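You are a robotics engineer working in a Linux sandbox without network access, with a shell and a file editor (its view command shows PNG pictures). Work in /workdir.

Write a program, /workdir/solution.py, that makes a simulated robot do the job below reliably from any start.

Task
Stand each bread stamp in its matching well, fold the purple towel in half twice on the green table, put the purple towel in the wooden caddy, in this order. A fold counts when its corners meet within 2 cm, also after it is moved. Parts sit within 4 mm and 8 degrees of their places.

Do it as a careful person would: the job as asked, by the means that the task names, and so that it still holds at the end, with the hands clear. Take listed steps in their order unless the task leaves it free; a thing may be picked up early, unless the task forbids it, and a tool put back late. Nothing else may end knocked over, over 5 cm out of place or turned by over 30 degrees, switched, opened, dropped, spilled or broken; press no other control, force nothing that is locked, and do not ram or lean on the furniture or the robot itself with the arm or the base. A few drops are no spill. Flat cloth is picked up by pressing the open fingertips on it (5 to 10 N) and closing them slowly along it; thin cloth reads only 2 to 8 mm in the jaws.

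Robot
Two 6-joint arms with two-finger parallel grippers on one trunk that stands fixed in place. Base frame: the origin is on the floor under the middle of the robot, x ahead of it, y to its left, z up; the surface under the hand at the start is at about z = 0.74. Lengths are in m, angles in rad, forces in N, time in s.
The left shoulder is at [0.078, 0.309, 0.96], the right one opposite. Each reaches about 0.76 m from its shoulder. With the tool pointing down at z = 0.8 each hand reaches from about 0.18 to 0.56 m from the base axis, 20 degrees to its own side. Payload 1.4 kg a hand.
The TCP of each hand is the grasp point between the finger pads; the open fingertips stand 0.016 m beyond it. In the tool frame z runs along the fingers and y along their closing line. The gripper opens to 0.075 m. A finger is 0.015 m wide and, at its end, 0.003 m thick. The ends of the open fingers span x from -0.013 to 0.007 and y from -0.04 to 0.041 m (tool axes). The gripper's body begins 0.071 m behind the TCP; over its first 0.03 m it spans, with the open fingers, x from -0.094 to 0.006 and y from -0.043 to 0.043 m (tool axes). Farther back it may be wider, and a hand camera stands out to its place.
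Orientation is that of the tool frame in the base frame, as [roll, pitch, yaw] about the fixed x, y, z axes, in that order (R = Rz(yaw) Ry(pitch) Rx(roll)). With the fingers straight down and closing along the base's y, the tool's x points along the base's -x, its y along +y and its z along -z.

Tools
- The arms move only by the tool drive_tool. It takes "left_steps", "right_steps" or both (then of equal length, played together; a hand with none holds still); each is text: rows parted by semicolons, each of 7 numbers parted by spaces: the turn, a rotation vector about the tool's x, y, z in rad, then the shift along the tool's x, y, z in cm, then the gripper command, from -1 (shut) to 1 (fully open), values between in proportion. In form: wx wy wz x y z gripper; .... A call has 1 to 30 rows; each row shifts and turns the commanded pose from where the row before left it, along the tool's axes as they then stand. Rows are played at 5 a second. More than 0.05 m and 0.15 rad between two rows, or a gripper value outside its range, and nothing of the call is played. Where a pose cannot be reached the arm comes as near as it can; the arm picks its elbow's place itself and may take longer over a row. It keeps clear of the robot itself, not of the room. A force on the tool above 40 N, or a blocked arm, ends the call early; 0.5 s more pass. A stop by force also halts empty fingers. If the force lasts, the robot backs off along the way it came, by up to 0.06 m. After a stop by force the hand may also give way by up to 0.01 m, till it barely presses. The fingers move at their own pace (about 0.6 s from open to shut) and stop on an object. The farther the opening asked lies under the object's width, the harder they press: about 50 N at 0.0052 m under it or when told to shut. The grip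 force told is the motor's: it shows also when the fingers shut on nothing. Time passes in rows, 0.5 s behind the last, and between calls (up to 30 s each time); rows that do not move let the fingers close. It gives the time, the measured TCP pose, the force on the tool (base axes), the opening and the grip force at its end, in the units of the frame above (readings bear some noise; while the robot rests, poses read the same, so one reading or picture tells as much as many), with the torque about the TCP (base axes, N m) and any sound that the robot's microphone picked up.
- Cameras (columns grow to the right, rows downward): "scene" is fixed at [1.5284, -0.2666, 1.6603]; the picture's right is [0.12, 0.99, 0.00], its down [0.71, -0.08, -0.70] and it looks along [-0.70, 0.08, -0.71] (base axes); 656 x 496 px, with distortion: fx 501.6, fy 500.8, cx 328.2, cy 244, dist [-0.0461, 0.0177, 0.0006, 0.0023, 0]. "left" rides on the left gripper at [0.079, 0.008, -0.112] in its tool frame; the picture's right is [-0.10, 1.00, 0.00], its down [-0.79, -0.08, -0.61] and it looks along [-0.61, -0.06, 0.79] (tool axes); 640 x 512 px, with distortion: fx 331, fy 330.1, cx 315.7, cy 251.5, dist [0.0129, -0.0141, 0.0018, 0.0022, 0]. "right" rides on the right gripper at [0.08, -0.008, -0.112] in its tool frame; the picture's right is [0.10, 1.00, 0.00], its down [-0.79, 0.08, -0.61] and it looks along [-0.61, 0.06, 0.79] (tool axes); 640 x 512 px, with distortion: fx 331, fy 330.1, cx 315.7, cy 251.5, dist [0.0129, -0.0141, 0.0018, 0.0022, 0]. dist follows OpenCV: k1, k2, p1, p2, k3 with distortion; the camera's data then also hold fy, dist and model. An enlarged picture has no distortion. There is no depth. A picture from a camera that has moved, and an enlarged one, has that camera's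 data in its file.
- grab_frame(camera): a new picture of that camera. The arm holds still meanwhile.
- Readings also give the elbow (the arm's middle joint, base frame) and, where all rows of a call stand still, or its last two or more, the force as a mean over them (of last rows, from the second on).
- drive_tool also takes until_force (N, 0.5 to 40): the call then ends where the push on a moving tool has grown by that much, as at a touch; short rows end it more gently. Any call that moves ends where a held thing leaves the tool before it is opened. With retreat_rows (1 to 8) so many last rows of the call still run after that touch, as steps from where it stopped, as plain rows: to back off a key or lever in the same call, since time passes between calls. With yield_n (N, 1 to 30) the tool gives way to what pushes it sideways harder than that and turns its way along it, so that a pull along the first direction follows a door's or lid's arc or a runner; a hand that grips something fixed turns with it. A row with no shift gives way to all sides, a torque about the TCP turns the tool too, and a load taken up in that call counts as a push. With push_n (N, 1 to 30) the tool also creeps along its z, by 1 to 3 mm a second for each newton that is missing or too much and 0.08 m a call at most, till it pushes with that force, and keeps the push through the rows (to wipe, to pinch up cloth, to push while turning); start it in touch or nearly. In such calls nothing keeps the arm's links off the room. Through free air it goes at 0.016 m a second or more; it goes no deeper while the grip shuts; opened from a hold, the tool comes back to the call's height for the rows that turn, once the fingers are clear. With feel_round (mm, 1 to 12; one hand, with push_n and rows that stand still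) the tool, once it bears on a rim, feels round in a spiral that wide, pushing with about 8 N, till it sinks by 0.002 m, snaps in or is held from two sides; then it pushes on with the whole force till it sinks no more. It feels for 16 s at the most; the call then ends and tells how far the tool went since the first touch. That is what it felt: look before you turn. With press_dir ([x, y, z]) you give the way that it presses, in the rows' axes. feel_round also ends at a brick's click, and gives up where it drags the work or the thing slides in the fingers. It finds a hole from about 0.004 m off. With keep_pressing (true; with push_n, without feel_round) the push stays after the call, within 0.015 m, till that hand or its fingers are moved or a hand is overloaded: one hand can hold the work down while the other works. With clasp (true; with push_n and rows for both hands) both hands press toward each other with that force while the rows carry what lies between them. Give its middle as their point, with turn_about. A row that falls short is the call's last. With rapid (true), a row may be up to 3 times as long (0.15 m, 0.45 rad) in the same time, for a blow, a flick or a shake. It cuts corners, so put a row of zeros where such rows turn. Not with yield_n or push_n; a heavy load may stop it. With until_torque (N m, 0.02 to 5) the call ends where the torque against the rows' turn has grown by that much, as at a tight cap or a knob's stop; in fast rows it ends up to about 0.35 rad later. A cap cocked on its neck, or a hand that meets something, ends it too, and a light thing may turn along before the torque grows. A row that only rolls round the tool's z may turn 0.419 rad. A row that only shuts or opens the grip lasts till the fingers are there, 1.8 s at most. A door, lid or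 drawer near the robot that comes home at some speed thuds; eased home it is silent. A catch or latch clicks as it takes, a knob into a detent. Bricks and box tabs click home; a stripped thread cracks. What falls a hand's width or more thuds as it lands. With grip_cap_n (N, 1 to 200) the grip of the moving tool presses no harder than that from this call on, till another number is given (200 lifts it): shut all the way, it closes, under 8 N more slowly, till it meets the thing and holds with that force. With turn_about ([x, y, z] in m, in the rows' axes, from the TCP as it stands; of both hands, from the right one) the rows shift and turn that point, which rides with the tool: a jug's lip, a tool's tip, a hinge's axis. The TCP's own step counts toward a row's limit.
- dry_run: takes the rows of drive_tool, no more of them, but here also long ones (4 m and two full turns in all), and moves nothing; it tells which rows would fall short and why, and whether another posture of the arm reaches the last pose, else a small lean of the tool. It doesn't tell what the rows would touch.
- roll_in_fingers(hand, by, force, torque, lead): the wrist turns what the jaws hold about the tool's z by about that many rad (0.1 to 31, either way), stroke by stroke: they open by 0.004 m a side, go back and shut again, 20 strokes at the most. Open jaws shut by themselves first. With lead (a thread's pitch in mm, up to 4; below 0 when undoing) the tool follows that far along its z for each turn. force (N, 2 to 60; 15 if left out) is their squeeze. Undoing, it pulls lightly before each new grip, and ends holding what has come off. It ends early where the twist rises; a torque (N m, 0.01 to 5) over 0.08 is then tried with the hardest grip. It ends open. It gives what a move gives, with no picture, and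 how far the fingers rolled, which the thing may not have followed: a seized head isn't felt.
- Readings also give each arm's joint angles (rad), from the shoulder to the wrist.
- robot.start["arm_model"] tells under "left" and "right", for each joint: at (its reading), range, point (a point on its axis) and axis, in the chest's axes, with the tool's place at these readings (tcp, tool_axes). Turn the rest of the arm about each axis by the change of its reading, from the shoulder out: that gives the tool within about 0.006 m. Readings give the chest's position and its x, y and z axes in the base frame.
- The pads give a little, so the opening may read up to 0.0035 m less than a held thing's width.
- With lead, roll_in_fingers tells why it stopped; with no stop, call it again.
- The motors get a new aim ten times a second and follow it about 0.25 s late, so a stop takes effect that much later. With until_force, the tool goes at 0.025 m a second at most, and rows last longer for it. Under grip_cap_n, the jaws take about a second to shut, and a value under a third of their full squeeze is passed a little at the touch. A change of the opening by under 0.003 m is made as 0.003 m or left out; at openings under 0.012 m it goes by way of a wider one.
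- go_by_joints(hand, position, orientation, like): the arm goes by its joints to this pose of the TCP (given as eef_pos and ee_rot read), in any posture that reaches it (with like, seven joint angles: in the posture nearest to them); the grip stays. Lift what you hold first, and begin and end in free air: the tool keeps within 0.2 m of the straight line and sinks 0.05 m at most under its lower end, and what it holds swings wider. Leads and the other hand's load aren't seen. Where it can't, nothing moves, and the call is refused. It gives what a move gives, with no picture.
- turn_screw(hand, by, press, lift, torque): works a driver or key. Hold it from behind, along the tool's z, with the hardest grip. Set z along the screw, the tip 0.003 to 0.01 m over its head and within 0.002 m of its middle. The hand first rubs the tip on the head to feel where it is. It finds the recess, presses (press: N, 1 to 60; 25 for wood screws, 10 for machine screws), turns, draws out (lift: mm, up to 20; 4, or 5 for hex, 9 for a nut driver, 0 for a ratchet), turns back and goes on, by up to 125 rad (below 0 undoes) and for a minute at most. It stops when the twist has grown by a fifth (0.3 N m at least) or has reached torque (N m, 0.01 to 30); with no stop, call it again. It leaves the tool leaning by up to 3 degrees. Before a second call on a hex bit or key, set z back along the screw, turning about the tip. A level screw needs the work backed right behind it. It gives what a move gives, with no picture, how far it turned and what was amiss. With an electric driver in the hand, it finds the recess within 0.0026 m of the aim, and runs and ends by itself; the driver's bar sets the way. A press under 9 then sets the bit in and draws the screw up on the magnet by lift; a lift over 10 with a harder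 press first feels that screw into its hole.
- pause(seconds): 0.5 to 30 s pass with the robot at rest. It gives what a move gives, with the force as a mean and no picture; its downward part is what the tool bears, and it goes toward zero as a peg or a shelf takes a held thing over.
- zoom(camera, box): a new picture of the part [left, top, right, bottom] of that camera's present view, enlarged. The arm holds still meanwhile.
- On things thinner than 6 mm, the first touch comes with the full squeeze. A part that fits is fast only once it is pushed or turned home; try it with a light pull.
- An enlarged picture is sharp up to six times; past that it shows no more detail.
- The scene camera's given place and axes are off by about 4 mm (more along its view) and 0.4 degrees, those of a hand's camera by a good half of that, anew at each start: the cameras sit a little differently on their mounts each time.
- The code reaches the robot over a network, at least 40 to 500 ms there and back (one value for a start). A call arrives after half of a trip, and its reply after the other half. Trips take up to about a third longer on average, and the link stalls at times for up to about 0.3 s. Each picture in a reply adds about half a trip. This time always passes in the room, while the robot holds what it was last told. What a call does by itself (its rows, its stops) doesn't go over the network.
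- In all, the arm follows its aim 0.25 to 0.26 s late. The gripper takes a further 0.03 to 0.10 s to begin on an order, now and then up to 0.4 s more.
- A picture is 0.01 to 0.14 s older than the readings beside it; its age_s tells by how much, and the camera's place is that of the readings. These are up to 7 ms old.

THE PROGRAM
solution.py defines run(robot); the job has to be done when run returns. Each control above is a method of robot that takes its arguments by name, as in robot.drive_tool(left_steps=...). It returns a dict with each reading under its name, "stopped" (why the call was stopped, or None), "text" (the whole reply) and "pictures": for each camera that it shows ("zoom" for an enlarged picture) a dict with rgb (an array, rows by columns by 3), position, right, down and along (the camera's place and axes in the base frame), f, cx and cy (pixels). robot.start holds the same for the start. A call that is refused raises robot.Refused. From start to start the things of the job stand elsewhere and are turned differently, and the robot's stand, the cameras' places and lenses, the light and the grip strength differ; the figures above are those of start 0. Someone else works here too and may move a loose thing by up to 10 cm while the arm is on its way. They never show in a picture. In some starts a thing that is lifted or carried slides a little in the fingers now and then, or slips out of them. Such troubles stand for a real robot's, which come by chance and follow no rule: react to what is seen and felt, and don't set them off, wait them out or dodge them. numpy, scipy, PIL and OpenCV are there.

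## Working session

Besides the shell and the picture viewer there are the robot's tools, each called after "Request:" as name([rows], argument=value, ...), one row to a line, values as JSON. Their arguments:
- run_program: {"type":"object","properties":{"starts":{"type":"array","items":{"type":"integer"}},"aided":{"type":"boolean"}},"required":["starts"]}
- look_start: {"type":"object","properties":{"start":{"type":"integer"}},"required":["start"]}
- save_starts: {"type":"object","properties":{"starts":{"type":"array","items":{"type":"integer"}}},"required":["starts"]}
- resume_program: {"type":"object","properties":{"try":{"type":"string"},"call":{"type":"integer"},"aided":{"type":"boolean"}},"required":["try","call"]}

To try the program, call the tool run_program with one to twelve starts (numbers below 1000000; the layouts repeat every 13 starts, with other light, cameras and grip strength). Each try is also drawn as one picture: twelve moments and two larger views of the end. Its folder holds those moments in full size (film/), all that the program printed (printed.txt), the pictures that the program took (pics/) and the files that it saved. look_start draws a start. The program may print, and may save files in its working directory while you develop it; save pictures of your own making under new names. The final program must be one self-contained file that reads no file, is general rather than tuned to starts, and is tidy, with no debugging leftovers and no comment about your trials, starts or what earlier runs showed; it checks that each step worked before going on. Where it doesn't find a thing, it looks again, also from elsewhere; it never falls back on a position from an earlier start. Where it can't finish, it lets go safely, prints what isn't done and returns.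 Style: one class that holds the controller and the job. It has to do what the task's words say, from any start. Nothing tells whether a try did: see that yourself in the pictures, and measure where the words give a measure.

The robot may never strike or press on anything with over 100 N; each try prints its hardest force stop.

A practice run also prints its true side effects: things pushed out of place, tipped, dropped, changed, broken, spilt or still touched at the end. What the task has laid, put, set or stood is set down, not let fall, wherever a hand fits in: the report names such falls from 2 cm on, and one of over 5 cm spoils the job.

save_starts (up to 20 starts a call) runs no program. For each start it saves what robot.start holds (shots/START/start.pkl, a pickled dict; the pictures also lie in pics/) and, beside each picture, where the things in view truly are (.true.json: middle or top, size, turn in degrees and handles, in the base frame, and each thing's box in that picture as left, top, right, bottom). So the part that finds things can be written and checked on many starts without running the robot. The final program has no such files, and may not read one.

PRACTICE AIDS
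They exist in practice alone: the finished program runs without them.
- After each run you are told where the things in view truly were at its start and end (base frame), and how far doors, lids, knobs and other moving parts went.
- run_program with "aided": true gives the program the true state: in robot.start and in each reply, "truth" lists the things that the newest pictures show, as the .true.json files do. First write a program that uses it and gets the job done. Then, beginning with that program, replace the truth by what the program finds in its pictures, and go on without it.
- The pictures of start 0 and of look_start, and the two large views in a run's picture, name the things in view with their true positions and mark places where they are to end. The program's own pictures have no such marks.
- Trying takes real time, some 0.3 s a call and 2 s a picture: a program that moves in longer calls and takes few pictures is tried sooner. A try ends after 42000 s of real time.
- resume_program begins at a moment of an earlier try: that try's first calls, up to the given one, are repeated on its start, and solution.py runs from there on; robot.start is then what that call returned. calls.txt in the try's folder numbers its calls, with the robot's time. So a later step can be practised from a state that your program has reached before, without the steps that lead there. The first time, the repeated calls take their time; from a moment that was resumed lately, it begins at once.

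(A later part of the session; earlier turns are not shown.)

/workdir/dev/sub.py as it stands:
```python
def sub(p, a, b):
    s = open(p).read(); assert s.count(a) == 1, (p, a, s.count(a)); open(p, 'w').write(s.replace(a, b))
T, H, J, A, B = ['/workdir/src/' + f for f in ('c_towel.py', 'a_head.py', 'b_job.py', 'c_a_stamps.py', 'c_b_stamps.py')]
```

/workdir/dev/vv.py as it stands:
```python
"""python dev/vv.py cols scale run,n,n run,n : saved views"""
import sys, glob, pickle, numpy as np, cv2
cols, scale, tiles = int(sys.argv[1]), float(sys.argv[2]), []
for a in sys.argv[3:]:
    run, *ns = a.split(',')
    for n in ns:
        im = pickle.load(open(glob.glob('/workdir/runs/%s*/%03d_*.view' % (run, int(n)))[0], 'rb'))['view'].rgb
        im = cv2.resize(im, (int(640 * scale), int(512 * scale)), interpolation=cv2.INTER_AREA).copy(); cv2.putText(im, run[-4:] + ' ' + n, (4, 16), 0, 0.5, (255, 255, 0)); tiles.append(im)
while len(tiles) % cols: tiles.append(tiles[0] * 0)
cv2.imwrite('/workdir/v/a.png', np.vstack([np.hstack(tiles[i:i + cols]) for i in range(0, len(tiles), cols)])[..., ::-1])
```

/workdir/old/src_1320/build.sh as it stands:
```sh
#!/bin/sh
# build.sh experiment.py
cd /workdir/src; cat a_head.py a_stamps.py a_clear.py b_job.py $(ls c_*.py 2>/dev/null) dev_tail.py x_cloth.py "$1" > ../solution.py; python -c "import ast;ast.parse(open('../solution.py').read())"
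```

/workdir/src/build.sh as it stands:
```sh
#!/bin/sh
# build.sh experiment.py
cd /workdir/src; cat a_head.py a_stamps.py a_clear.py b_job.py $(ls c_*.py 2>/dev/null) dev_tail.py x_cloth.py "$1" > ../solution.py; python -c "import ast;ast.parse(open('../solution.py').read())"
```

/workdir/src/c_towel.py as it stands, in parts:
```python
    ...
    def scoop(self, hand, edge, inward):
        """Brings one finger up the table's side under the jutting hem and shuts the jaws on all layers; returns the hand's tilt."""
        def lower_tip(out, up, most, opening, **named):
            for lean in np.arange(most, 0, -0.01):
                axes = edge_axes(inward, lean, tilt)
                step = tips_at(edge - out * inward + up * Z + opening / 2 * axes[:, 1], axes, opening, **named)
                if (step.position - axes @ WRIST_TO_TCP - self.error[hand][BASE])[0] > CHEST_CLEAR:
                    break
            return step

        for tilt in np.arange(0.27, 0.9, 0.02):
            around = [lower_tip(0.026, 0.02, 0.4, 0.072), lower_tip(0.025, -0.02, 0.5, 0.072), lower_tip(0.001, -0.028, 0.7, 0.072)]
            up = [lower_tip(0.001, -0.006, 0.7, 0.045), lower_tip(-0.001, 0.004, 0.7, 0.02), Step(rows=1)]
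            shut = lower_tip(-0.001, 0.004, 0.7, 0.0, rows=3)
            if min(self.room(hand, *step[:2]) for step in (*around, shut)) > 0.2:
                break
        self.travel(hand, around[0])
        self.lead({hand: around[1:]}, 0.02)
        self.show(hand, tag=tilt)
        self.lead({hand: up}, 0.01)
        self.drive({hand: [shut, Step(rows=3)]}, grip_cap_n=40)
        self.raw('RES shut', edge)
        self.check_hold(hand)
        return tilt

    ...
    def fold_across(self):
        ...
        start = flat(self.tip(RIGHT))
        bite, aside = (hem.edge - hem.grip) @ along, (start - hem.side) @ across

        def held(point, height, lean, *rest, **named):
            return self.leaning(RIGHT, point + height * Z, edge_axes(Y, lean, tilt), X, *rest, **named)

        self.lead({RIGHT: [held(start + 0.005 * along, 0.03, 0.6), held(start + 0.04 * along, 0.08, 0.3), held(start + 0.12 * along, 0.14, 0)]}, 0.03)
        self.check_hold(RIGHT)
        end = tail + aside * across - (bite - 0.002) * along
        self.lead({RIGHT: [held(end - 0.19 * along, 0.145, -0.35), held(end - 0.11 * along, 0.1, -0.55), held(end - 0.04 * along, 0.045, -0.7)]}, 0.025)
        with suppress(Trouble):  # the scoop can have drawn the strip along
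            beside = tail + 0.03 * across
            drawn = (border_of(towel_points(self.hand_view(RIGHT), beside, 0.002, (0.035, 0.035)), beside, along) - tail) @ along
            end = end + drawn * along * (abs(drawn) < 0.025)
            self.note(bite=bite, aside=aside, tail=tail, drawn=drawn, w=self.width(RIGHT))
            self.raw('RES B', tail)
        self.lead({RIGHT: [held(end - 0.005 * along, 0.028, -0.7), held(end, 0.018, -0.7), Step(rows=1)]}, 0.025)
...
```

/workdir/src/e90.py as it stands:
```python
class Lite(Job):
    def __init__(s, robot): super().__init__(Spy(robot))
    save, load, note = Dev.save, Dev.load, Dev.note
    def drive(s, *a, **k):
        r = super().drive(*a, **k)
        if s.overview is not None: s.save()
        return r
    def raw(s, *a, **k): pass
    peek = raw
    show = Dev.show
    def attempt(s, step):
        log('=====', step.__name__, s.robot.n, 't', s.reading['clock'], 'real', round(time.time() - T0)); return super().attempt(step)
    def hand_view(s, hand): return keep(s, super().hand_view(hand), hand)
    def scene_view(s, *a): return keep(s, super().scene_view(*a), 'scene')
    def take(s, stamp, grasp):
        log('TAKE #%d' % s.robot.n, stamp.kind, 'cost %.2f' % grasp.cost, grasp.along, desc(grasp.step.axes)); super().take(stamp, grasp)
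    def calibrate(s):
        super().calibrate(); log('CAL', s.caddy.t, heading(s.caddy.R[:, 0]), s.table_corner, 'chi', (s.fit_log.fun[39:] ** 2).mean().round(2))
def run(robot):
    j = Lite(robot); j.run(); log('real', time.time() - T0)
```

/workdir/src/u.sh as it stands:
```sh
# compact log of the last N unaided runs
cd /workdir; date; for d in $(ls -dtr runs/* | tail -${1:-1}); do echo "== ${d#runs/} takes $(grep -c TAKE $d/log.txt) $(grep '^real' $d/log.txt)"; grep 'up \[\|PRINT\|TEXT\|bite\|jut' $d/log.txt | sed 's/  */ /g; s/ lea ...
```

View /workdir/v/a.png

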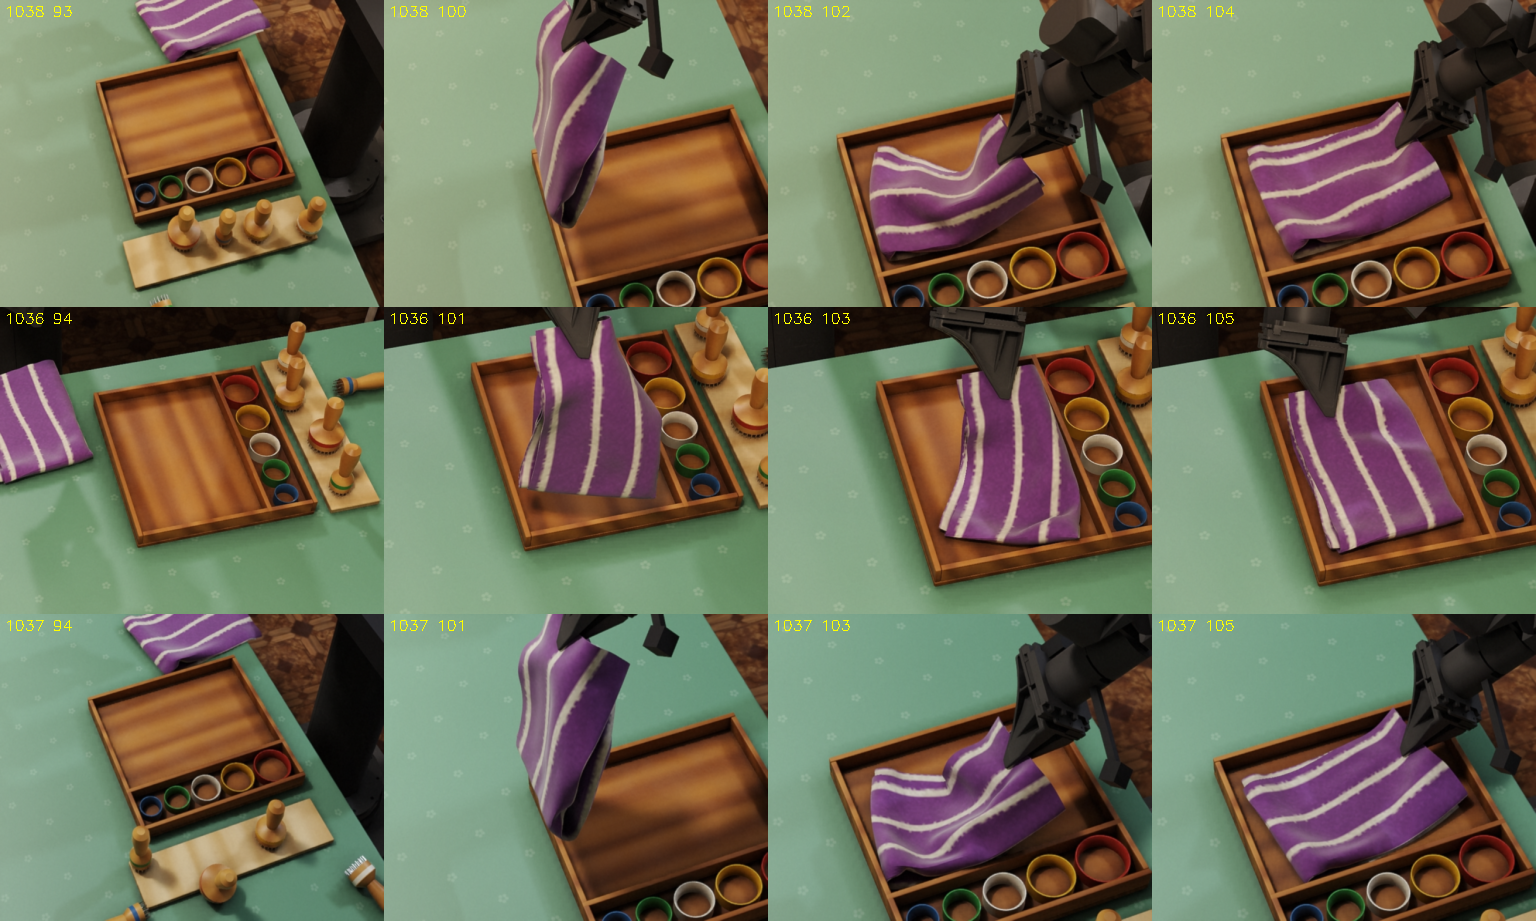

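```bash
cd /workdir; ls runs/186_start1037 | grep -v 'view\|state.pkl'; cat dev/ends.py; grep -l own_corners runs/186_start1037/* 2>/dev/null | grep -v view | head; for d in runs/17[0-9]_* runs/18[0-9]_*; do l=$(grep -A1 'TOWEL seen' $d/log.txt 2>/dev/null | grep -B1 jut | grep TOWEL | tail -1 | sed 's/  */ /g; s/.*up //; s/top.*//'); f=$(grep 'TOWEL seen.*loop' $d/log.txt 2>/dev/null | head -1 | sed 's/  */ /g; s/.*up //; s/top.*//'); [ -n "$l" ] && echo "${d#runs/}: $f -> $l"; done
```

```text
calls.txt
film
film.png
log.txt
pics
printed.txt
solution.py
"""python dev/ends.py '<pasted corners>' : spread of four corners"""
import sys, numpy as np
for a in sys.argv[1:]:
    C = np.array(eval(a)); print(np.round(1000 * np.linalg.norm(C[:, None] - C[None], axis=2).max(), 1), (1000 * (C[:0:-1] - C[0])).round().astype(int).tolist())
runs/186_start1037/solution.py
182_start1013: [4 1 5] [0 2 3] [ 0 -6 2] max 9  -> [ 1 -1 5] [-2 1 3] [-3 -6 2] max 7 
182_start1015: [-2 -1 5] [-5 5 3] [ 2 -6 2] max 13  -> [ 3 -9 5] [-3 -1 3] [ 4 -9 2] max 11 
182_start1016: [ 4 -2 6] [0 1 3] [ 3 -8 2] max 10  -> [ 9 -8 4] [ 5 -5 3] [ 5 -10 1] max 13 
182_start1017: [0 1 5] [-1 -1 3] [-2 -4 2] max 6  -> [ 5 -6 6] [ 4 -6 4] [-2 -7 2] max 10 
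182_start1018: [ 0 -3 6] [-2 -1 2] [ 0 -5 2] max 7  -> [ 1 -5 5] [-4 -1 2] [ 0 -4 2] max 7 
182_start1023: [-1 -4 6] [-4 -2 2] [-1 -7 2] max 7  -> [ 2 -7 6] [-3 -4 3] [-1 -6 2] max 9 
188_start1024: [ 0 -5 6] [-3 -2 2] [-1 -6 2] max 8  -> [ 2 -8 6] [-1 -3 3] [-4 -4 2] max 10 
188_start1036: [ 2 -2 5] [1 2 3] [-1 -5 2] max 7  -> [ 2 -1 5] [0 4 3] [-2 -3 2] max 7 
188_start1037: [-1 -2 6] [-2 2 2] [ 0 -5 2] max 7  -> [ 6 -9 6] [ 3 -3 3] [ 1 -5 1] max 12 
188_start1038: [ 0 -7 6] [-3 -3 2] [ 0 -8 1] max 9  -> [ 11 -15 5] [ 5 -10 2] [ 4 -12 1] max 19 
188_start1040: [-9 -4 5] [-11 -1 0] [ 2 -7 1] max 15  -> [-8 -8 5] [-10 -3 2] [ 0 -7 1] max 12 
188_start1053: [-1 -2 6] [-2 1 3] [ 2 -7 2] max 9  -> [ 4 -8 6] [ 1 -4 2] [ 3 -7 1] max 11 
```

```bash
cd /workdir; python - <<'E'
exec(open('/workdir/dev/sub.py').read())
sub(T, "around = [lower_tip(0.026, 0.02, 0.4, 0.072), lower_tip(0.025, -0.02, 0.5, 0.072), lower_tip(0.001, -0.028, 0.7, 0.072)]",
 "around = [lower_tip(0.026, 0.02, 0.4, 0.072), lower_tip(0.025, -0.02, 0.5, 0.072), lower_tip(0.009, -0.027, 0.65, 0.072),\n                      lower_tip(0.001, -0.022, 0.7, 0.072)]  # any lower, the finger would catch under the table's top")
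sub(T, "end = tail + aside * across - (bite - 0.002) * along", "end = tail + (aside + 0.003) * across - (bite - 0.004) * along")
E
grep -n "lower_tip\|end = tail" src/c_towel.py; sh src/build.sh e90.py; cat src/release.py
```

```text
280:        def lower_tip(out, up, most, opening, **named):
289:            around = [lower_tip(0.026, 0.02, 0.4, 0.072), lower_tip(0.025, -0.02, 0.5, 0.072), lower_tip(0.009, -0.027, 0.65, 0.072),
290:                      lower_tip(0.001, -0.022, 0.7, 0.072)]  # any lower, the finger would catch under the table's top
291:            up = [lower_tip(0.001, -0.006, 0.7, 0.045), lower_tip(-0.001, 0.004, 0.7, 0.02), Step(rows=1)]
292:            shut = lower_tip(-0.001, 0.004, 0.7, 0.0, rows=3)
325:        end = tail + (aside + 0.003) * across - (bite - 0.004) * along
"""Builds the final solution.py: the sources without the development lines."""
import re, ast, glob, os
os.chdir('/workdir/src')
text = ''.join(open(f).read() for f in ['a_head.py', 'a_stamps.py', 'a_clear.py', 'b_job.py'] + sorted(glob.glob('c_*.py')))
lines = [l for l in text.split('\n') if not re.match(r'\s*self\.(note|show|raw|peek)\(|\s*self\.fit_log', l)]
text = '\n'.join(lines).rstrip('\n') + '\n\n\ndef run(robot):\n    Job(robot).run()\n'
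ast.parse(text)
assert not re.search(r"\bP\[|\.note\(|\.raw\(|\.show\(|log\(\'", text)
open('../solution.py', 'w').write(text)
print(len(text.split('\n')), 'lines')
```

Request:
run_program(starts=[1066,1042,1043,1044,1045,1046])

```text
start 1066: the program ran to its end; ended at 411 s after 220 calls; force stops 0; side effects: none; picture: runs/189_start1066/film.png
truly, at the start (base frame, m): wooden caddy middle [0.476, 0.097, 0.755], turned 89.0 degrees; smallest bread stamp middle [0.487, 0.3, 0.796], turned 90.0 degrees; small bread stamp middle [0.647, 0.314, 0.796], turned 8.0 degrees; medium bread stamp middle [0.314, 0.441, 0.757], turned -160.0 degrees; large bread stamp middle [0.426, 0.3, 0.796], turned 90.0 degrees; largest bread stamp middle [0.559, 0.333, 0.796], turned -11.0 degrees; purple towel middle [0.459, -0.414, 0.74], its own corners [[0.664, -0.215, 0.741], [0.353, -0.155, 0.742], [0.262, -0.606, 0.741], [0.573, -0.655, 0.715]], 100% lying open; green table top [0.67, -0.03, 0.74], turned 90.0 degrees; wooden caddy top [0.476, 0.061, 0.748], turned 89.0 degrees; stamp board middle [0.49, 0.3, 0.745], turned 90.0 degrees
truly, at the end (base frame, m): wooden caddy middle [0.476, 0.097, 0.755], turned 89.0 degrees; smallest bread stamp middle [0.594, 0.195, 0.794], turned 51.0 degrees; small bread stamp middle [0.548, 0.196, 0.794], turned 18.0 degrees; medium bread stamp middle [0.497, 0.197, 0.794], turned -44.0 degrees; large bread stamp middle [0.44, 0.198, 0.794], turned 60.0 degrees; largest bread stamp middle [0.374, 0.198, 0.794], turned -70.0 degrees; purple towel middle [0.48, 0.062, 0.753], its own corners [[0.369, -0.001, 0.749], [0.371, -0.011, 0.751], [0.361, 0.0, 0.752], [0.363, -0.003, 0.754]], 26% lying open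; green table top [0.67, -0.03, 0.74], turned 90.0 degrees; wooden caddy top [0.476, 0.061, 0.748], turned 89.0 degrees; stamp board middle [0.49, 0.3, 0.745], turned 90.0 degrees
truly, parts that move: noodle machine crank turns from 0 (shut) to 360 (open) degrees: -0 at the start, -0 to -0 on the way, -0 at the end
Done.

start 1042: the program ran to its end; ended at 374 s after 203 calls; force stops 0; side effects: none; picture: runs/189_start1042/film.png
truly, at the start (base frame, m): wooden caddy middle [0.47, 0.19, 0.755], turned 90.0 degrees; smallest bread stamp middle [0.493, 0.374, 0.796], turned -91.0 degrees; small bread stamp middle [0.628, 0.4, 0.796], turned 91.0 degrees; medium bread stamp middle [0.335, 0.413, 0.796], turned -56.0 degrees; large bread stamp middle [0.475, 0.545, 0.759], turned 2.0 degrees; largest bread stamp middle [0.557, 0.398, 0.796], turned 91.0 degrees; purple towel middle [0.407, -0.353, 0.736], its own corners [[0.596, -0.141, 0.741], [0.281, -0.103, 0.742], [0.254, -0.528, 0.69], [0.537, -0.535, 0.675]], 93% lying open; green table top [0.67, 0.07, 0.74], turned 90.0 degrees; wooden caddy top [0.47, 0.154, 0.748], turned 90.0 degrees; stamp board middle [0.493, 0.397, 0.745], turned 91.0 degrees
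truly, at the end (base frame, m): wooden caddy middle [0.47, 0.19, 0.755], turned 90.0 degrees; smallest bread stamp middle [0.586, 0.291, 0.794], turned -81.0 degrees; small bread stamp middle [0.54, 0.292, 0.794], turned 123.0 degrees; medium bread stamp middle [0.489, 0.292, 0.794], turned -105.0 degrees; large bread stamp middle [0.431, 0.29, 0.794], turned -149.0 degrees; largest bread stamp middle [0.367, 0.291, 0.794], turned 42.0 degrees; purple towel middle [0.475, 0.152, 0.752], its own corners [[0.37, 0.076, 0.749], [0.368, 0.071, 0.751], [0.367, 0.077, 0.752], [0.371, 0.072, 0.755]], 26% lying open; green table top [0.67, 0.07, 0.74], turned 90.0 degrees; wooden caddy top [0.47, 0.154, 0.748], turned 90.0 degrees; stamp board middle [0.493, 0.397, 0.745], turned 91.0 degrees
truly, parts that move: noodle machine crank turns from 0 (shut) to 360 (open) degrees: -0 at the start, -0 to -0 on the way, -0 at the end
Done.

start 1043: the program ran to its end; ended at 339 s after 190 calls; force stops 0; side effects: none; picture: runs/189_start1043/film.png
truly, at the start (base frame, m): wooden caddy middle [0.52, 0.24, 0.755], turned 90.0 degrees; smallest bread stamp middle [0.529, 0.481, 0.796], turned -83.0 degrees; small bread stamp middle [0.684, 0.418, 0.796], turned -176.0 degrees; medium bread stamp middle [0.406, 0.456, 0.796], turned 90.0 degrees; large bread stamp middle [0.476, 0.455, 0.796], turned 90.0 degrees; largest bread stamp middle [0.604, 0.455, 0.796], turned 90.0 degrees; purple towel middle [0.464, -0.298, 0.737], its own corners [[0.656, -0.089, 0.741], [0.342, -0.045, 0.742], [0.287, -0.501, 0.713], [0.589, -0.496, 0.679]], 95% lying open; green table top [0.72, 0.12, 0.74], turned 90.0 degrees; wooden caddy top [0.52, 0.204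, 0.748], turned 90.0 degrees; stamp board middle [0.54, 0.455, 0.745], turned 90.0 degrees
truly, at the end (base frame, m): wooden caddy middle [0.52, 0.24, 0.755], turned 90.0 degrees; smallest bread stamp middle [0.636, 0.34, 0.794], turned -83.0 degrees; small bread stamp middle [0.591, 0.341, 0.794], turned 174.0 degrees; medium bread stamp middle [0.538, 0.34, 0.794], turned 50.0 degrees; large bread stamp middle [0.481, 0.341, 0.794], turned 40.0 degrees; largest bread stamp middle [0.417, 0.34, 0.794], turned 139.0 degrees; purple towel middle [0.526, 0.205, 0.752], its own corners [[0.422, 0.122, 0.749], [0.422, 0.118, 0.751], [0.418, 0.128, 0.752], [0.423, 0.121, 0.754]], 27% lying open; green table top [0.72, 0.12, 0.74], turned 90.0 degrees; wooden caddy top [0.52, 0.204, 0.748], turned 90.0 degrees; stamp board middle [0.54, 0.455, 0.745], turned 90.0 degrees
truly, parts that move: noodle machine crank turns from 0 (shut) to 360 (open) degrees: -0 at the start, -0 to -0 on the way, -0 at the end
Done.

start 1044: the program ran to its end; ended at 368 s after 184 calls; force stops 0; side effects: none; picture: runs/189_start1044/film.png
truly, at the start (base frame, m): wooden caddy middle [0.47, 0.19, 0.755], turned 90.0 degrees; smallest bread stamp middle [0.479, 0.393, 0.796], turned 92.0 degrees; small bread stamp middle [0.612, 0.427, 0.796], turned 101.0 degrees; medium bread stamp middle [0.342, 0.416, 0.796], turned -164.0 degrees; large bread stamp middle [0.418, 0.391, 0.796], turned 92.0 degrees; largest bread stamp middle [0.546, 0.395, 0.796], turned 92.0 degrees; purple towel middle [0.457, -0.304, 0.741], its own corners [[0.643, -0.087, 0.741], [0.329, -0.055, 0.742], [0.278, -0.513, 0.741], [0.593, -0.546, 0.74]], 100% lying open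; green table top [0.67, 0.07, 0.74], turned 90.0 degrees; wooden caddy top [0.47, 0.154, 0.748], turned 90.0 degrees; stamp board middle [0.482, 0.393, 0.745], turned 92.0 degrees
truly, at the end (base frame, m): wooden caddy middle [0.47, 0.19, 0.755], turned 90.0 degrees; smallest bread stamp middle [0.586, 0.29, 0.794], turned 52.0 degrees; small bread stamp middle [0.54, 0.292, 0.794], turned 52.0 degrees; medium bread stamp middle [0.488, 0.291, 0.794], turned -174.0 degrees; large bread stamp middle [0.431, 0.292, 0.794], turned 62.0 degrees; largest bread stamp middle [0.366, 0.29, 0.794], turned 32.0 degrees; purple towel middle [0.468, 0.158, 0.752], its own corners [[0.366, 0.08, 0.749], [0.369, 0.072, 0.751], [0.359, 0.081, 0.752], [0.362, 0.076, 0.753]], 27% lying open; green table top [0.67, 0.07, 0.74], turned 90.0 degrees; wooden caddy top [0.47, 0.154, 0.748], turned 90.0 degrees; stamp board middle [0.482, 0.393, 0.745], turned 92.0 degrees
truly, parts that move: noodle machine crank turns from 0 (shut) to 360 (open) degrees: -0 at the start, -0 to -0 on the way, -0 at the end
Done.

start 1045: the program ran to its end; ended at 532 s after 283 calls; force stops 0; side effects: none; picture: runs/189_start1045/film.png
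truly, at the start (base frame, m): wooden caddy middle [0.52, 0.24, 0.755], turned 90.0 degrees; smallest bread stamp middle [0.541, 0.426, 0.796], turned -157.0 degrees; small bread stamp middle [0.774, 0.491, 0.755], turned -108.0 degrees; medium bread stamp middle [0.383, 0.438, 0.796], turned 47.0 degrees; large bread stamp middle [0.475, 0.438, 0.796], turned -77.0 degrees; largest bread stamp middle [0.6, 0.453, 0.796], turned 92.0 degrees; purple towel middle [0.511, -0.275, 0.74], its own corners [[0.678, -0.043, 0.741], [0.361, -0.037, 0.742], [0.35, -0.497, 0.734], [0.667, -0.501, 0.73]], 100% lying open; green table top [0.72, 0.12, 0.74], turned 90.0 degrees; wooden caddy top [0.52, 0.204, 0.748], turned 90.0 degrees; stamp board middle [0.536, 0.451, 0.745], turned 92.0 degrees
truly, at the end (base frame, m): wooden caddy middle [0.52, 0.24, 0.755], turned 90.0 degrees; smallest bread stamp middle [0.636, 0.34, 0.794], turned 174.0 degrees; small bread stamp middle [0.59, 0.341, 0.794], turned -26.0 degrees; medium bread stamp middle [0.539, 0.34, 0.794], turned 28.0 degrees; large bread stamp middle [0.481, 0.341, 0.794], turned -97.0 degrees; largest bread stamp middle [0.417, 0.34, 0.794], turned 22.0 degrees; purple towel middle [0.537, 0.194, 0.758], its own corners [[0.385, 0.178, 0.749], [0.463, 0.125, 0.752], [0.498, 0.224, 0.752], [0.389, 0.184, 0.751]], 26% lying open; green table top [0.72, 0.12, 0.74], turned 90.0 degrees; wooden caddy top [0.52, 0.204, 0.748], turned 90.0 degrees; stamp board middle [0.536, 0.451, 0.745], turned 92.0 degrees
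truly, parts that move: iron heat dial turns from 0 (shut) to 270 (open) degrees: 0 at the start, 0 to 0 on the way, 0 at the end; noodle machine crank turns from 0 (shut) to 360 (open) degrees: -0 at the start, -0 to -0 on the way, -0 at the end
Looking again: the small stamp did not stay as it was set.
Done.

start 1046: the program ran to its end; ended at 408 s after 223 calls; force stops 0; side effects: none; picture: runs/189_start1046/film.png
truly, at the start (base frame, m): wooden caddy middle [0.47, 0.14, 0.755], turned 90.0 degrees; smallest bread stamp middle [0.487, 0.35, 0.796], turned 90.0 degrees; small bread stamp middle [0.73, 0.277, 0.756], turned -111.0 degrees; medium bread stamp middle [0.34, 0.487, 0.757], turned -13.0 degrees; large bread stamp middle [0.426, 0.35, 0.796], turned 90.0 degrees; largest bread stamp middle [0.586, 0.412, 0.791], turned -72.0 degrees; purple towel middle [0.465, -0.375, 0.74], its own corners [[0.679, -0.186, 0.741], [0.371, -0.11, 0.742], [0.259, -0.558, 0.741], [0.566, -0.596, 0.693]], 100% lying open; green table top [0.67, 0.02, 0.74], turned 90.0 degrees; wooden caddy top [0.47, 0.104, 0.748], turned 90.0 degrees; stamp board middle [0.49, 0.35, 0.745], turned 90.0 degrees
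truly, at the end (base frame, m): wooden caddy middle [0.47, 0.14, 0.755], turned 90.0 degrees; smallest bread stamp middle [0.587, 0.241, 0.794], turned 139.0 degrees; small bread stamp middle [0.54, 0.241, 0.794], turned 127.0 degrees; medium bread stamp middle [0.488, 0.241, 0.794], turned -113.0 degrees; large bread stamp middle [0.431, 0.24, 0.794], turned 61.0 degrees; largest bread stamp middle [0.367, 0.241, 0.794], turned -74.0 degrees; purple towel middle [0.464, 0.112, 0.752], its own corners [[0.361, 0.036, 0.749], [0.359, 0.031, 0.751], [0.351, 0.04, 0.752], [0.355, 0.037, 0.754]], 26% lying open; green table top [0.67, 0.02, 0.74], turned 90.0 degrees; wooden caddy top [0.47, 0.104, 0.748], turned 90.0 degrees; stamp board middle [0.49, 0.35, 0.745], turned 90.0 degrees
truly, parts that move: iron heat dial turns from 0 (shut) to 270 (open) degrees: 0 at the start, 0 to 0 on the way, 0 at the end; noodle machine crank turns from 0 (shut) to 360 (open) degrees: -0 at the start, -0 to -0 on the way, -0 at the end
Done.
```

```bash
cd /workdir; sh src/u.sh 6; echo; sed -n '/===== fold_lengthwise/,$p' runs/189_start1045/log.txt | sed 's/  */ /g' | cut -c1-210; ls runs/189_start1045/*.view | tail -32 | xargs -n1 basename | tr '\n' ' '
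```

```text
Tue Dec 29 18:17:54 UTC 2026
== 189_start1043 takes 5 real 1964.1885483264923
#123 up [-0.0857 -0.0342 0.0248 0.0743 0.125 ] w 0.0021
#124 up [-0.085 -0.0357 0.0015 0.0205 0.0705 0.1195] w 0.002
#150 bite 0.0157 aside 0.073 drawn -0.003 w 0.0026
#185 length 0.2434 breadth 0.1634 angle 0.0178 jut [-0.0061 -0.0081]
PRINT Done.
== 189_start1044 takes 5 real 2175.989007949829
#117 up [-0.0885 -0.037 -0.0015 0.0275 0.077 0.1265] w 0.002
#118 up [-0.0835 -0.0347 0.0203 0.0695 0.1178] w 0.002
#144 bite 0.0154 aside 0.0731 drawn -0.002 w 0.0027
#179 length 0.2372 breadth 0.162 angle 0.0765 jut [-0.0079 -0.0023]
PRINT Done.
== 189_start1042 takes 6 real 2219.4715967178345
#134 up [-0.0842 -0.035 -0.002 0.0275 0.078 0.1268] w 0.0022
#135 up [-0.0862 -0.0362 0.02 0.067 0.1153] w 0.0019
#162 bite 0.0165 aside 0.0724 drawn -0.001 w 0.0025
#198 length 0.2307 breadth 0.1615 angle 0.036 jut [-0.016 -0.0104]
PRINT Done.
== 189_start1046 takes 7 real 2474.542510032654
#142 up [-0.0912 -0.04 -0.0022 0.0293 0.082 ] w 0.0019
#143 up [-0.0855 -0.035 0.0013 0.0213 0.0708 0.1195] w 0.0019
#170 bite 0.0161 aside 0.0725 drawn -0.002 w 0.0026
 TEXT 209 stopped in row 4 (left hand): the held thing left the tool; the commanded pose is now the measured one
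#218 length 0.2266 breadth 0.1603 angle -0.0092 jut [-0.017 -0.0062]
PRINT Done.
== 189_start1066 takes 5 real 2552.436415195465
 TEXT 124 stopped in row 3 (right hand): the held thing left the tool; the commanded pose is now the measured one
#126 up [-0.088 -0.0352 -0.0062 0.0005 0.0233 0.0715 0.1225] w 0.002
#134 up [-0.0877 -0.0367 0.0008 0.0253 0.0743 0.1243] w 0.002
#161 bite 0.0154 aside 0.0757 drawn -0.013 w 0.0023
#209 length 0.252 breadth 0.1714 angle -0.1208 jut [0.0099 0.0043]
#215 length 0.2515 breadth 0.1683 angle 0.0463 jut [-0.0013 -0.0052]
PRINT Done.
== 189_start1045 takes 7 real 3419.3346762657166
PRINT Looking again: the small stamp did not stay as it was set.
#154 up [-0.0857 -0.034 -0.0017 0.0263 0.0765 0.1263] w 0.002
#155 up [-0.1208 -0.0705 -0.0295 -0.0005 0.018 0.035 0.0773 0.1248] w 0.0016
#164 up [-0.0707 -0.0222 0.002 0.0078 0.043 0.0918] w 0.0023
#173 up [-0.0707 -0.0222 0.0053 0.0478 0.096 ] w 0.0023
#182 up [-0.0705 -0.0212 0.006 0.05 0.0988] w 0.0022
#191 up [-0.074 -0.028 0. 0.0115 0.0538 0.1023] w 0.0023
#225 bite 0.0187 aside 0.0722 drawn -0.001 w 0.002
#272 length 0.2542 breadth 0.1883 angle -0.3209 jut [0.0404 0.0346]
#278 length 0.2459 breadth 0.1786 angle -0.0072 jut [-0.0097 -0.004 ]
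PRINT Done.

===== fold_lengthwise 138 t 238.3 real 856
 note #139 lean 3.1416
 note #139 slide [ 0.3893 -0.0094 -0.9211] jaws [0.0241 0.9997 0. ] shift [0. 0.113 0. ] angle 0
 note #139 routes 1 lack -0.006
 note #143 routes 1 lack -0.006
 note #145 lean 0.28
 note #147 across 0.0089 along -0.0082 stripes [-0.0995 -0.0472 0.0043 0.0548 0.1058]
 note #148 across -0.0048 along 0.0003 stripes [-0.101 -0.0505 -0.0012 0.0473 0.0968]
 note #149 misses [[-0.001 0.0013 0. ]
 [-0.0046 0.0002 0. ]]
 note #150 misses [[-0.0004 -0.0022 0. ]
 [-0.0002 -0. 0. ]]
 note #150 touch [ 0.0065 -0.0015]
 note #151 cant 0 now [-0.0019 -0.0245]
 note #152 w [0.002 0.0016] grip [33.3 33.1]
 note #154 up [-0.0857 -0.034 -0.0017 0.0263 0.0765 0.1263] w 0.002 lean 0.3318 room 0.0953
 note #155 up [-0.1208 -0.0705 -0.0295 -0.0005 0.018 0.035 0.0773 0.1248] w 0.0016 lean 0.01 room 0.5883
 note #158 across -0.0231 along -0.0052 stripes [-0.1185 -0.0685 -0.0382 -0.018 0.0285 0.0785 0.1265]
 note #159 misses [[-0.0027 0.0004 0. ]]
 note #160 misses [[ 0.0012 -0.0004 0. ]]
 note #160 touch [-0.0018]
 note #161 cant 0.01 now [-0.0255]
 note #162 w [0.0023] grip [33.1]
 note #164 up [-0.0707 -0.0222 0.002 0.0078 0.043 0.0918] w 0.0023 lean 0.0083 room 0.7168
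 note #167 across 0.0019 along -0.0036 stripes [-0.0857 -0.0377 -0.003 0.0118 0.0558 0.1035]
 note #168 misses [[-0.0055 -0.0009 0. ]]
 note #169 misses [[ 0.002 -0. 0. ]]
 note #169 touch [-0.0013]
 note #170 cant -0.01 now [-0.0185]
 note #171 w [0.0023] grip [33.3]
 note #173 up [-0.0707 -0.0222 0.0053 0.0478 0.096 ] w 0.0023 lean 0.005 room 0.7259
 note #176 across 0.0069 along -0.0024 stripes [-0.0885 -0.04 -0.0047 0.0168 0.0618 0.109 ]
 note #177 misses [[-0.0038 -0.0002 0. ]]
 note #178 misses [[ 0.0017 -0.0007 0. ]]
 note #178 touch [-0.0018]
 note #179 cant 0.02 now [-0.0235]
 note #180 w [0.0023] grip [33.8]
 note #182 up [-0.0705 -0.0212 0.006 0.05 0.0988] w 0.0022 lean 0.0075 room 0.7387
 note #185 across 0.0058 along -0.0022 stripes [-0.0855 -0.037 -0.002 0.0145 0.06 0.1075]
 note #186 misses [[-0.0044 -0.0019 0. ]]
 note #187 misses [[0.0019 0.0011 0. ]]
 note #187 touch [-0.0015]
 note #188 cant -0.02 now [-0.0055]
 note #189 w [0.0023] grip [34.]
 note #191 up [-0.074 -0.028 0. 0.0115 0.0538 0.1023] w 0.0023 lean 0.009 room 0.7526
 note #194 across 0.0112 along 0.0049 stripes [-0.0955 -0.0485 -0.0057 0.0188 0.065 0.113 ]
 note #195 misses [[-0.0026 0.0011 0. ]]
 note #195 touch [-0.0016]
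 note #196 cant 0 now [-0.0174]
 note #197 w [0.0023] grip [33.2]
 note #199 w [0.002 0.0023] grip [33.4 33.5]
===== fold_across 202 t 357.9 real 2434
 note #205 rough [ 0.4011 -0.4062 0.74 ] side [ 0.304 -0.3659 0.74 ] hem [ 0.3759 -0.3923 0.74 ] edge [ 0.3759 -0.48 0.74 ]
 note #205 length 0.465 breadth 0.1783 angle 0.0039 short 0.1053 aside -0.0157
 note #205 slide [ 0. 0. -1.] jaws [1. 0. 0.] shift [ 0.0153 -0.1052 0. ] angle 0.0039
 note #205 routes 1 lack -0.006
 note #208 lack 0.0038
 note #209 lack -0.0025
 note #210 routes 1 lack -0.006
 note #214 rough [ 0.4216 -0.5127 0.74 ] side [ 0.3267 -0.473 0.74 ] hem [ 0.3987 -0.4977 0.74 ] edge [ 0.3987 -0.479 0.74 ]
 note #214 length 0.465 breadth 0.1744 angle -0.0034 short -0.0012 aside 0.0048
 note #218 rough [ 0.4216 -0.5127 0.74 ] side [ 0.3266 -0.473 0.74 ] hem [ 0.3987 -0.4977 0.74 ] edge [ 0.3987 -0.48 0.74 ]
 note #218 routes 1 lack -0.006
0.27 #220 r t 387.2 [ 0.3904 -0.4608 0.7526] err [-1.2 1.1 0.2] [-0.4 0.2 -0.3] dq [ 2. -13. 21. -18. 5. 11.] F [-0.5, 1.2, -0.8] w 0.0745 0.1
 note #225 bite 0.0187 aside 0.0722 tail [ 0.3559 -0.0402 0.74 ] drawn -0.001 w 0.002
 note #226 miss [-0.0032 0.001 0.0207] w 0.002
===== stow_towel 229 t 413.6 real 2794
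 note #230 length 0.2319 breadth 0.1696 miss [-0.0399 -0.141 0. ] angle 1.4634
 note #230 slide [ 0. 0. -1.] jaws [-0.2955 0.9553 0. ] shift [0.0399 0.141 0. ] angle 1.5234
 note #230 routes 1 lack -0.006
 note #234 routes 1 lack -0.006
 note #236 length 0.2375 breadth 0.1885 miss [-0.0032 -0.0068 0. ] angle -0.1344
 note #239 rough [ 0.3409 -0.0343 0.74 ] side [ 0.3898 -0.0983 0.74 ] hem [ 0.335 -0.0501 0.74 ] edge [ 0.3177 -0.0501 0.74 ]
 note #239 length 0.2373 breadth 0.1882 angle -0.1327 short 0.0349 aside 0.0225
 note #239 slide [ 0.1987 0. -0.9801] jaws [0. 1. 0.] shift [-0.0318 0.005 0. ] angle -0.1327
 note #239 routes 1 lack -0.006
 note #242 lack 0.0117
 note #243 lack 0.0003
 note #244 routes 1 lack -0.006
 note #248 rough [ 0.3135 -0.0298 0.74 ] side [ 0.3628 -0.0932 0.74 ] hem [ 0.3076 -0.0454 0.74 ] edge [ 0.3179 -0.0454 0.74 ]
 note #248 length 0.2377 breadth 0.187 angle -0.1397 short 0.0072 aside 0.018
 note #248 slide [ 0.0998 0. -0.995 ] jaws [0. 1. 0.] shift [-0.0039 -0.0004 0. ] angle -0.1397
 note #248 routes 1 lack -0.006
 note #251 lack 0.0042
 note #252 lack 0.0036
 note #253 lack 0.003
 note #254 lack 0.002
 note #256 routes 1 lack -0.006
 note #260 rough [ 0.3087 -0.0177 0.74 ] side [ 0.3513 -0.0857 0.74 ] hem [ 0.3008 -0.0326 0.74 ] edge [ 0.3178 -0.0326 0.74 ]
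 note #260 length 0.2374 breadth 0.1848 angle -0.0381 short 0.0005 aside 0.0059
 note #261 caddy_share 0.9454 moved [ 0.0002 -0.0002 0. ] shift [0 0] score 0.7709000110626221
 note #261 routes 1 lack -0.006
0.27 #263 l t 480.8 [ 0.3329 -0.0261 0.7539] err [-2. -0.6 1.5] [-0.2 0.4 0.3] dq [ 3. -8. -2. 14. -2. 12.] F [0.3, 2.9, 3.0] w 0.072 0.0
 note #272 length 0.2542 breadth 0.1883 miss [ 0.0282 -0.0014 0. ] angle -0.3209 jut [0.0404 0.0346]
 note #272 slide [ 0. 0. -1.] jaws [-0.8415 0.5403 0. ] shift [-0.0282 0.0014 0. ] angle -0.353
 note #272 routes 1 lack -0.006
 note #276 routes 1 lack -0.006
 note #278 length 0.2459 breadth 0.1786 miss [ 0.0046 -0.0019 0. ] angle -0.0072 jut [-0.0097 -0.004 ]
===== stand_stamps 278 t 518.4 real 3371
 note #280 caddy_share 0.8976 moved [ 0.0001 -0.0002 0. ] shift [0 0] score 0.7603999972343445
 note #282 caddy 0.7796 count 421 values [-0.0057 -0.0048 -0.0061 0.0009 -0.0008 -0.0013]
 note #282 kind 0 score 1.3398 seated 1.1627 off [-0.0002 -0.0001 -0.0002]
 note #282 kind 4 score 0.7032 seated 0.7145 off [-0.0012 -0. -0.0012]
 note #282 kind 3 score 1.0025 seated 0.9521 off [ 0.0007 0.0007 -0.0001]
 note #282 kind 2 score 0.978 seated 1.0106 off [0.0004 0.0001 0.0002]
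 note #282 kind 1 score 0.6644 seated 0.542 off [ 0.0004 -0.0002 0.0001]
PRINT Done.
real 3419.3346762657166
155_right.view 158_right.view 164_right.view 167_right.view 173_right.view 176_right.view 182_right.view 185_right.view 191_right.view 194_right.view 202_scene.view 203_scene.view 205_right.view 212_scene.view 214_right.view 216_right.view 218_right.view 225_right.view 229_scene.view 230_scene.view 236_scene.view 237_scene.view 239_left.view 246_scene.view 248_left.view 258_scene.view 260_left.view 261_scene.view 272_scene.view 278_scene.view 280_scene.view 282_left.view 
```

View /workdir/runs/189_start1045/film.png

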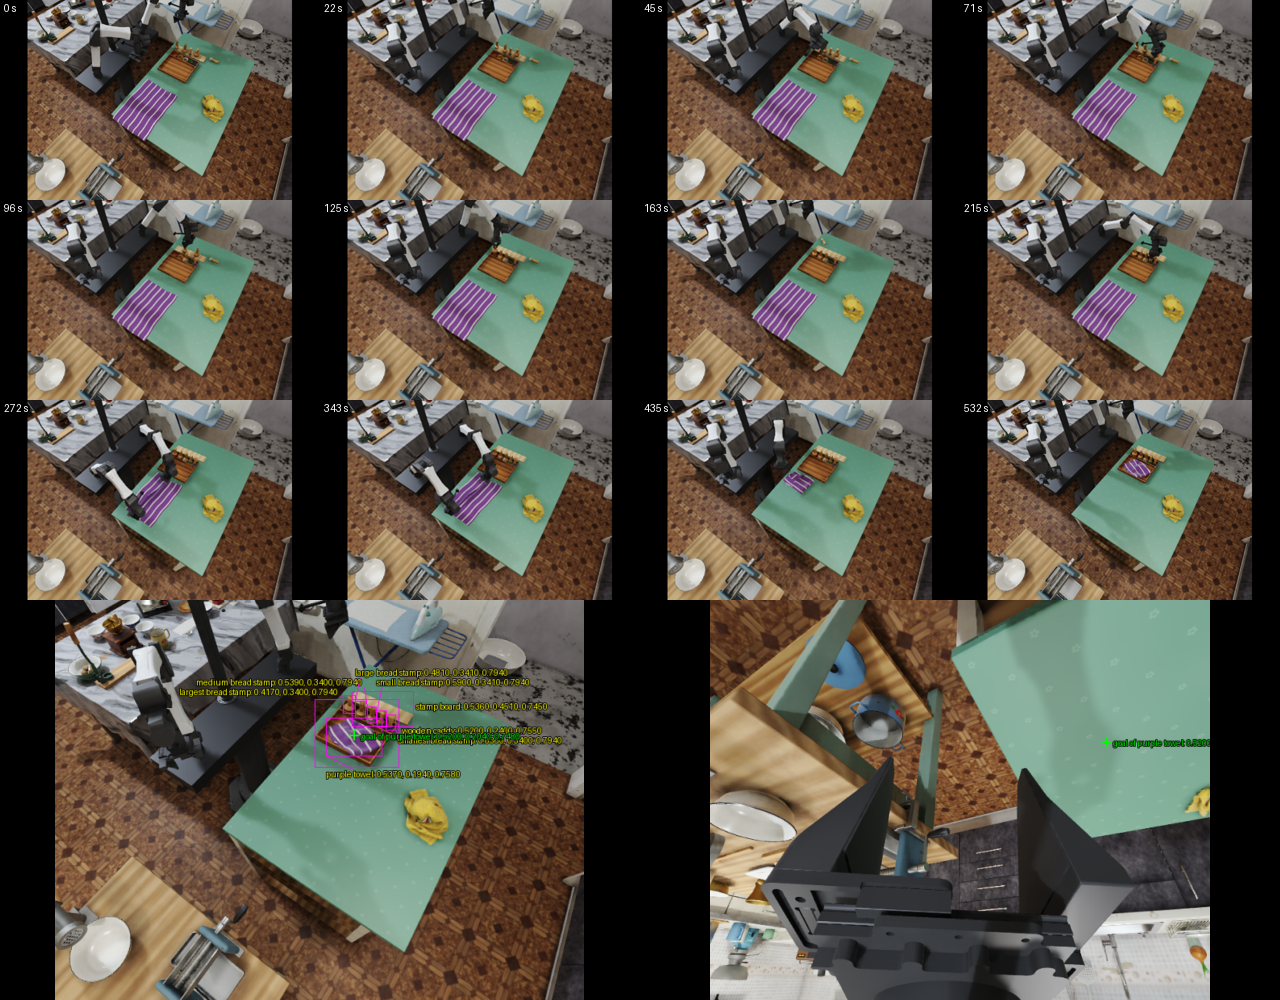

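```bash
cd /workdir/dev; python vv.py 4 0.6 189_start1045,148,155,158,164,167,173,194,202,214,225,229,248; cd ..; for d in runs/188_* runs/189_*; do echo $d; grep -B3 'cant' $d/log.txt | grep 'touch\|cant' | sed 's/  */ /g' | tr '\n' ' ' | cut -c1-200; echo; done
```

```text
runs/188_start1024
 note #32 touch [0.006 0.0003]  note #33 cant 0 now [ 0.0008 -0.013 ] 

runs/188_start1036
 note #34 touch [ 0.0083 -0.0015]  note #35 cant 0 now [ 0.0041 -0.0158] 

runs/188_start1037
 note #34 touch [0.006 0.0003]  note #35 cant 0 now [-0.0018 -0.0112] 

runs/188_start1038
 note #33 touch [ 0.0071 -0.0016]  note #34 cant 0 now [-0.0037 -0.0101] 

runs/188_start1040
 note #32 touch [0.0053 0.0023]  note #33 cant 0 now [-0.0057 -0.0079] 

runs/188_start1053
 note #32 touch [0.0044 0.0013]  note #33 cant 0 now [-0.0056 -0.0114] 

runs/189_start1042
 note #130 touch [ 0.0066 -0.0028]  note #131 cant 0 now [ 0.0032 -0.0189] 

runs/189_start1043
 note #119 touch [0.0043 0.0001]  note #120 cant 0 now [ 0. -0.0072] 

runs/189_start1044
 note #113 touch [ 0.0078 -0.0017]  note #114 cant 0 now [-0.0022 -0.0038] 

runs/189_start1045
 note #150 touch [ 0.0065 -0.0015]  note #151 cant 0 now [-0.0019 -0.0245]  note #160 touch [-0.0018]  note #161 cant 0.01 now [-0.0255]  note #169 touch [-0.0013]  note #170 cant -0.01 now [-0.0185] 

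runs/189_start1046
 note #138 touch [ 0.0108 -0.0002]  note #139 cant 0 now [-0.0008 -0.0107] 

runs/189_start1066
 note #121 touch [0.0049 0.001 ]  note #122 cant 0 now [-0.001 -0.0134]  note #130 touch [0.0006]  note #131 cant 0.01 now [-0.0136] 
```

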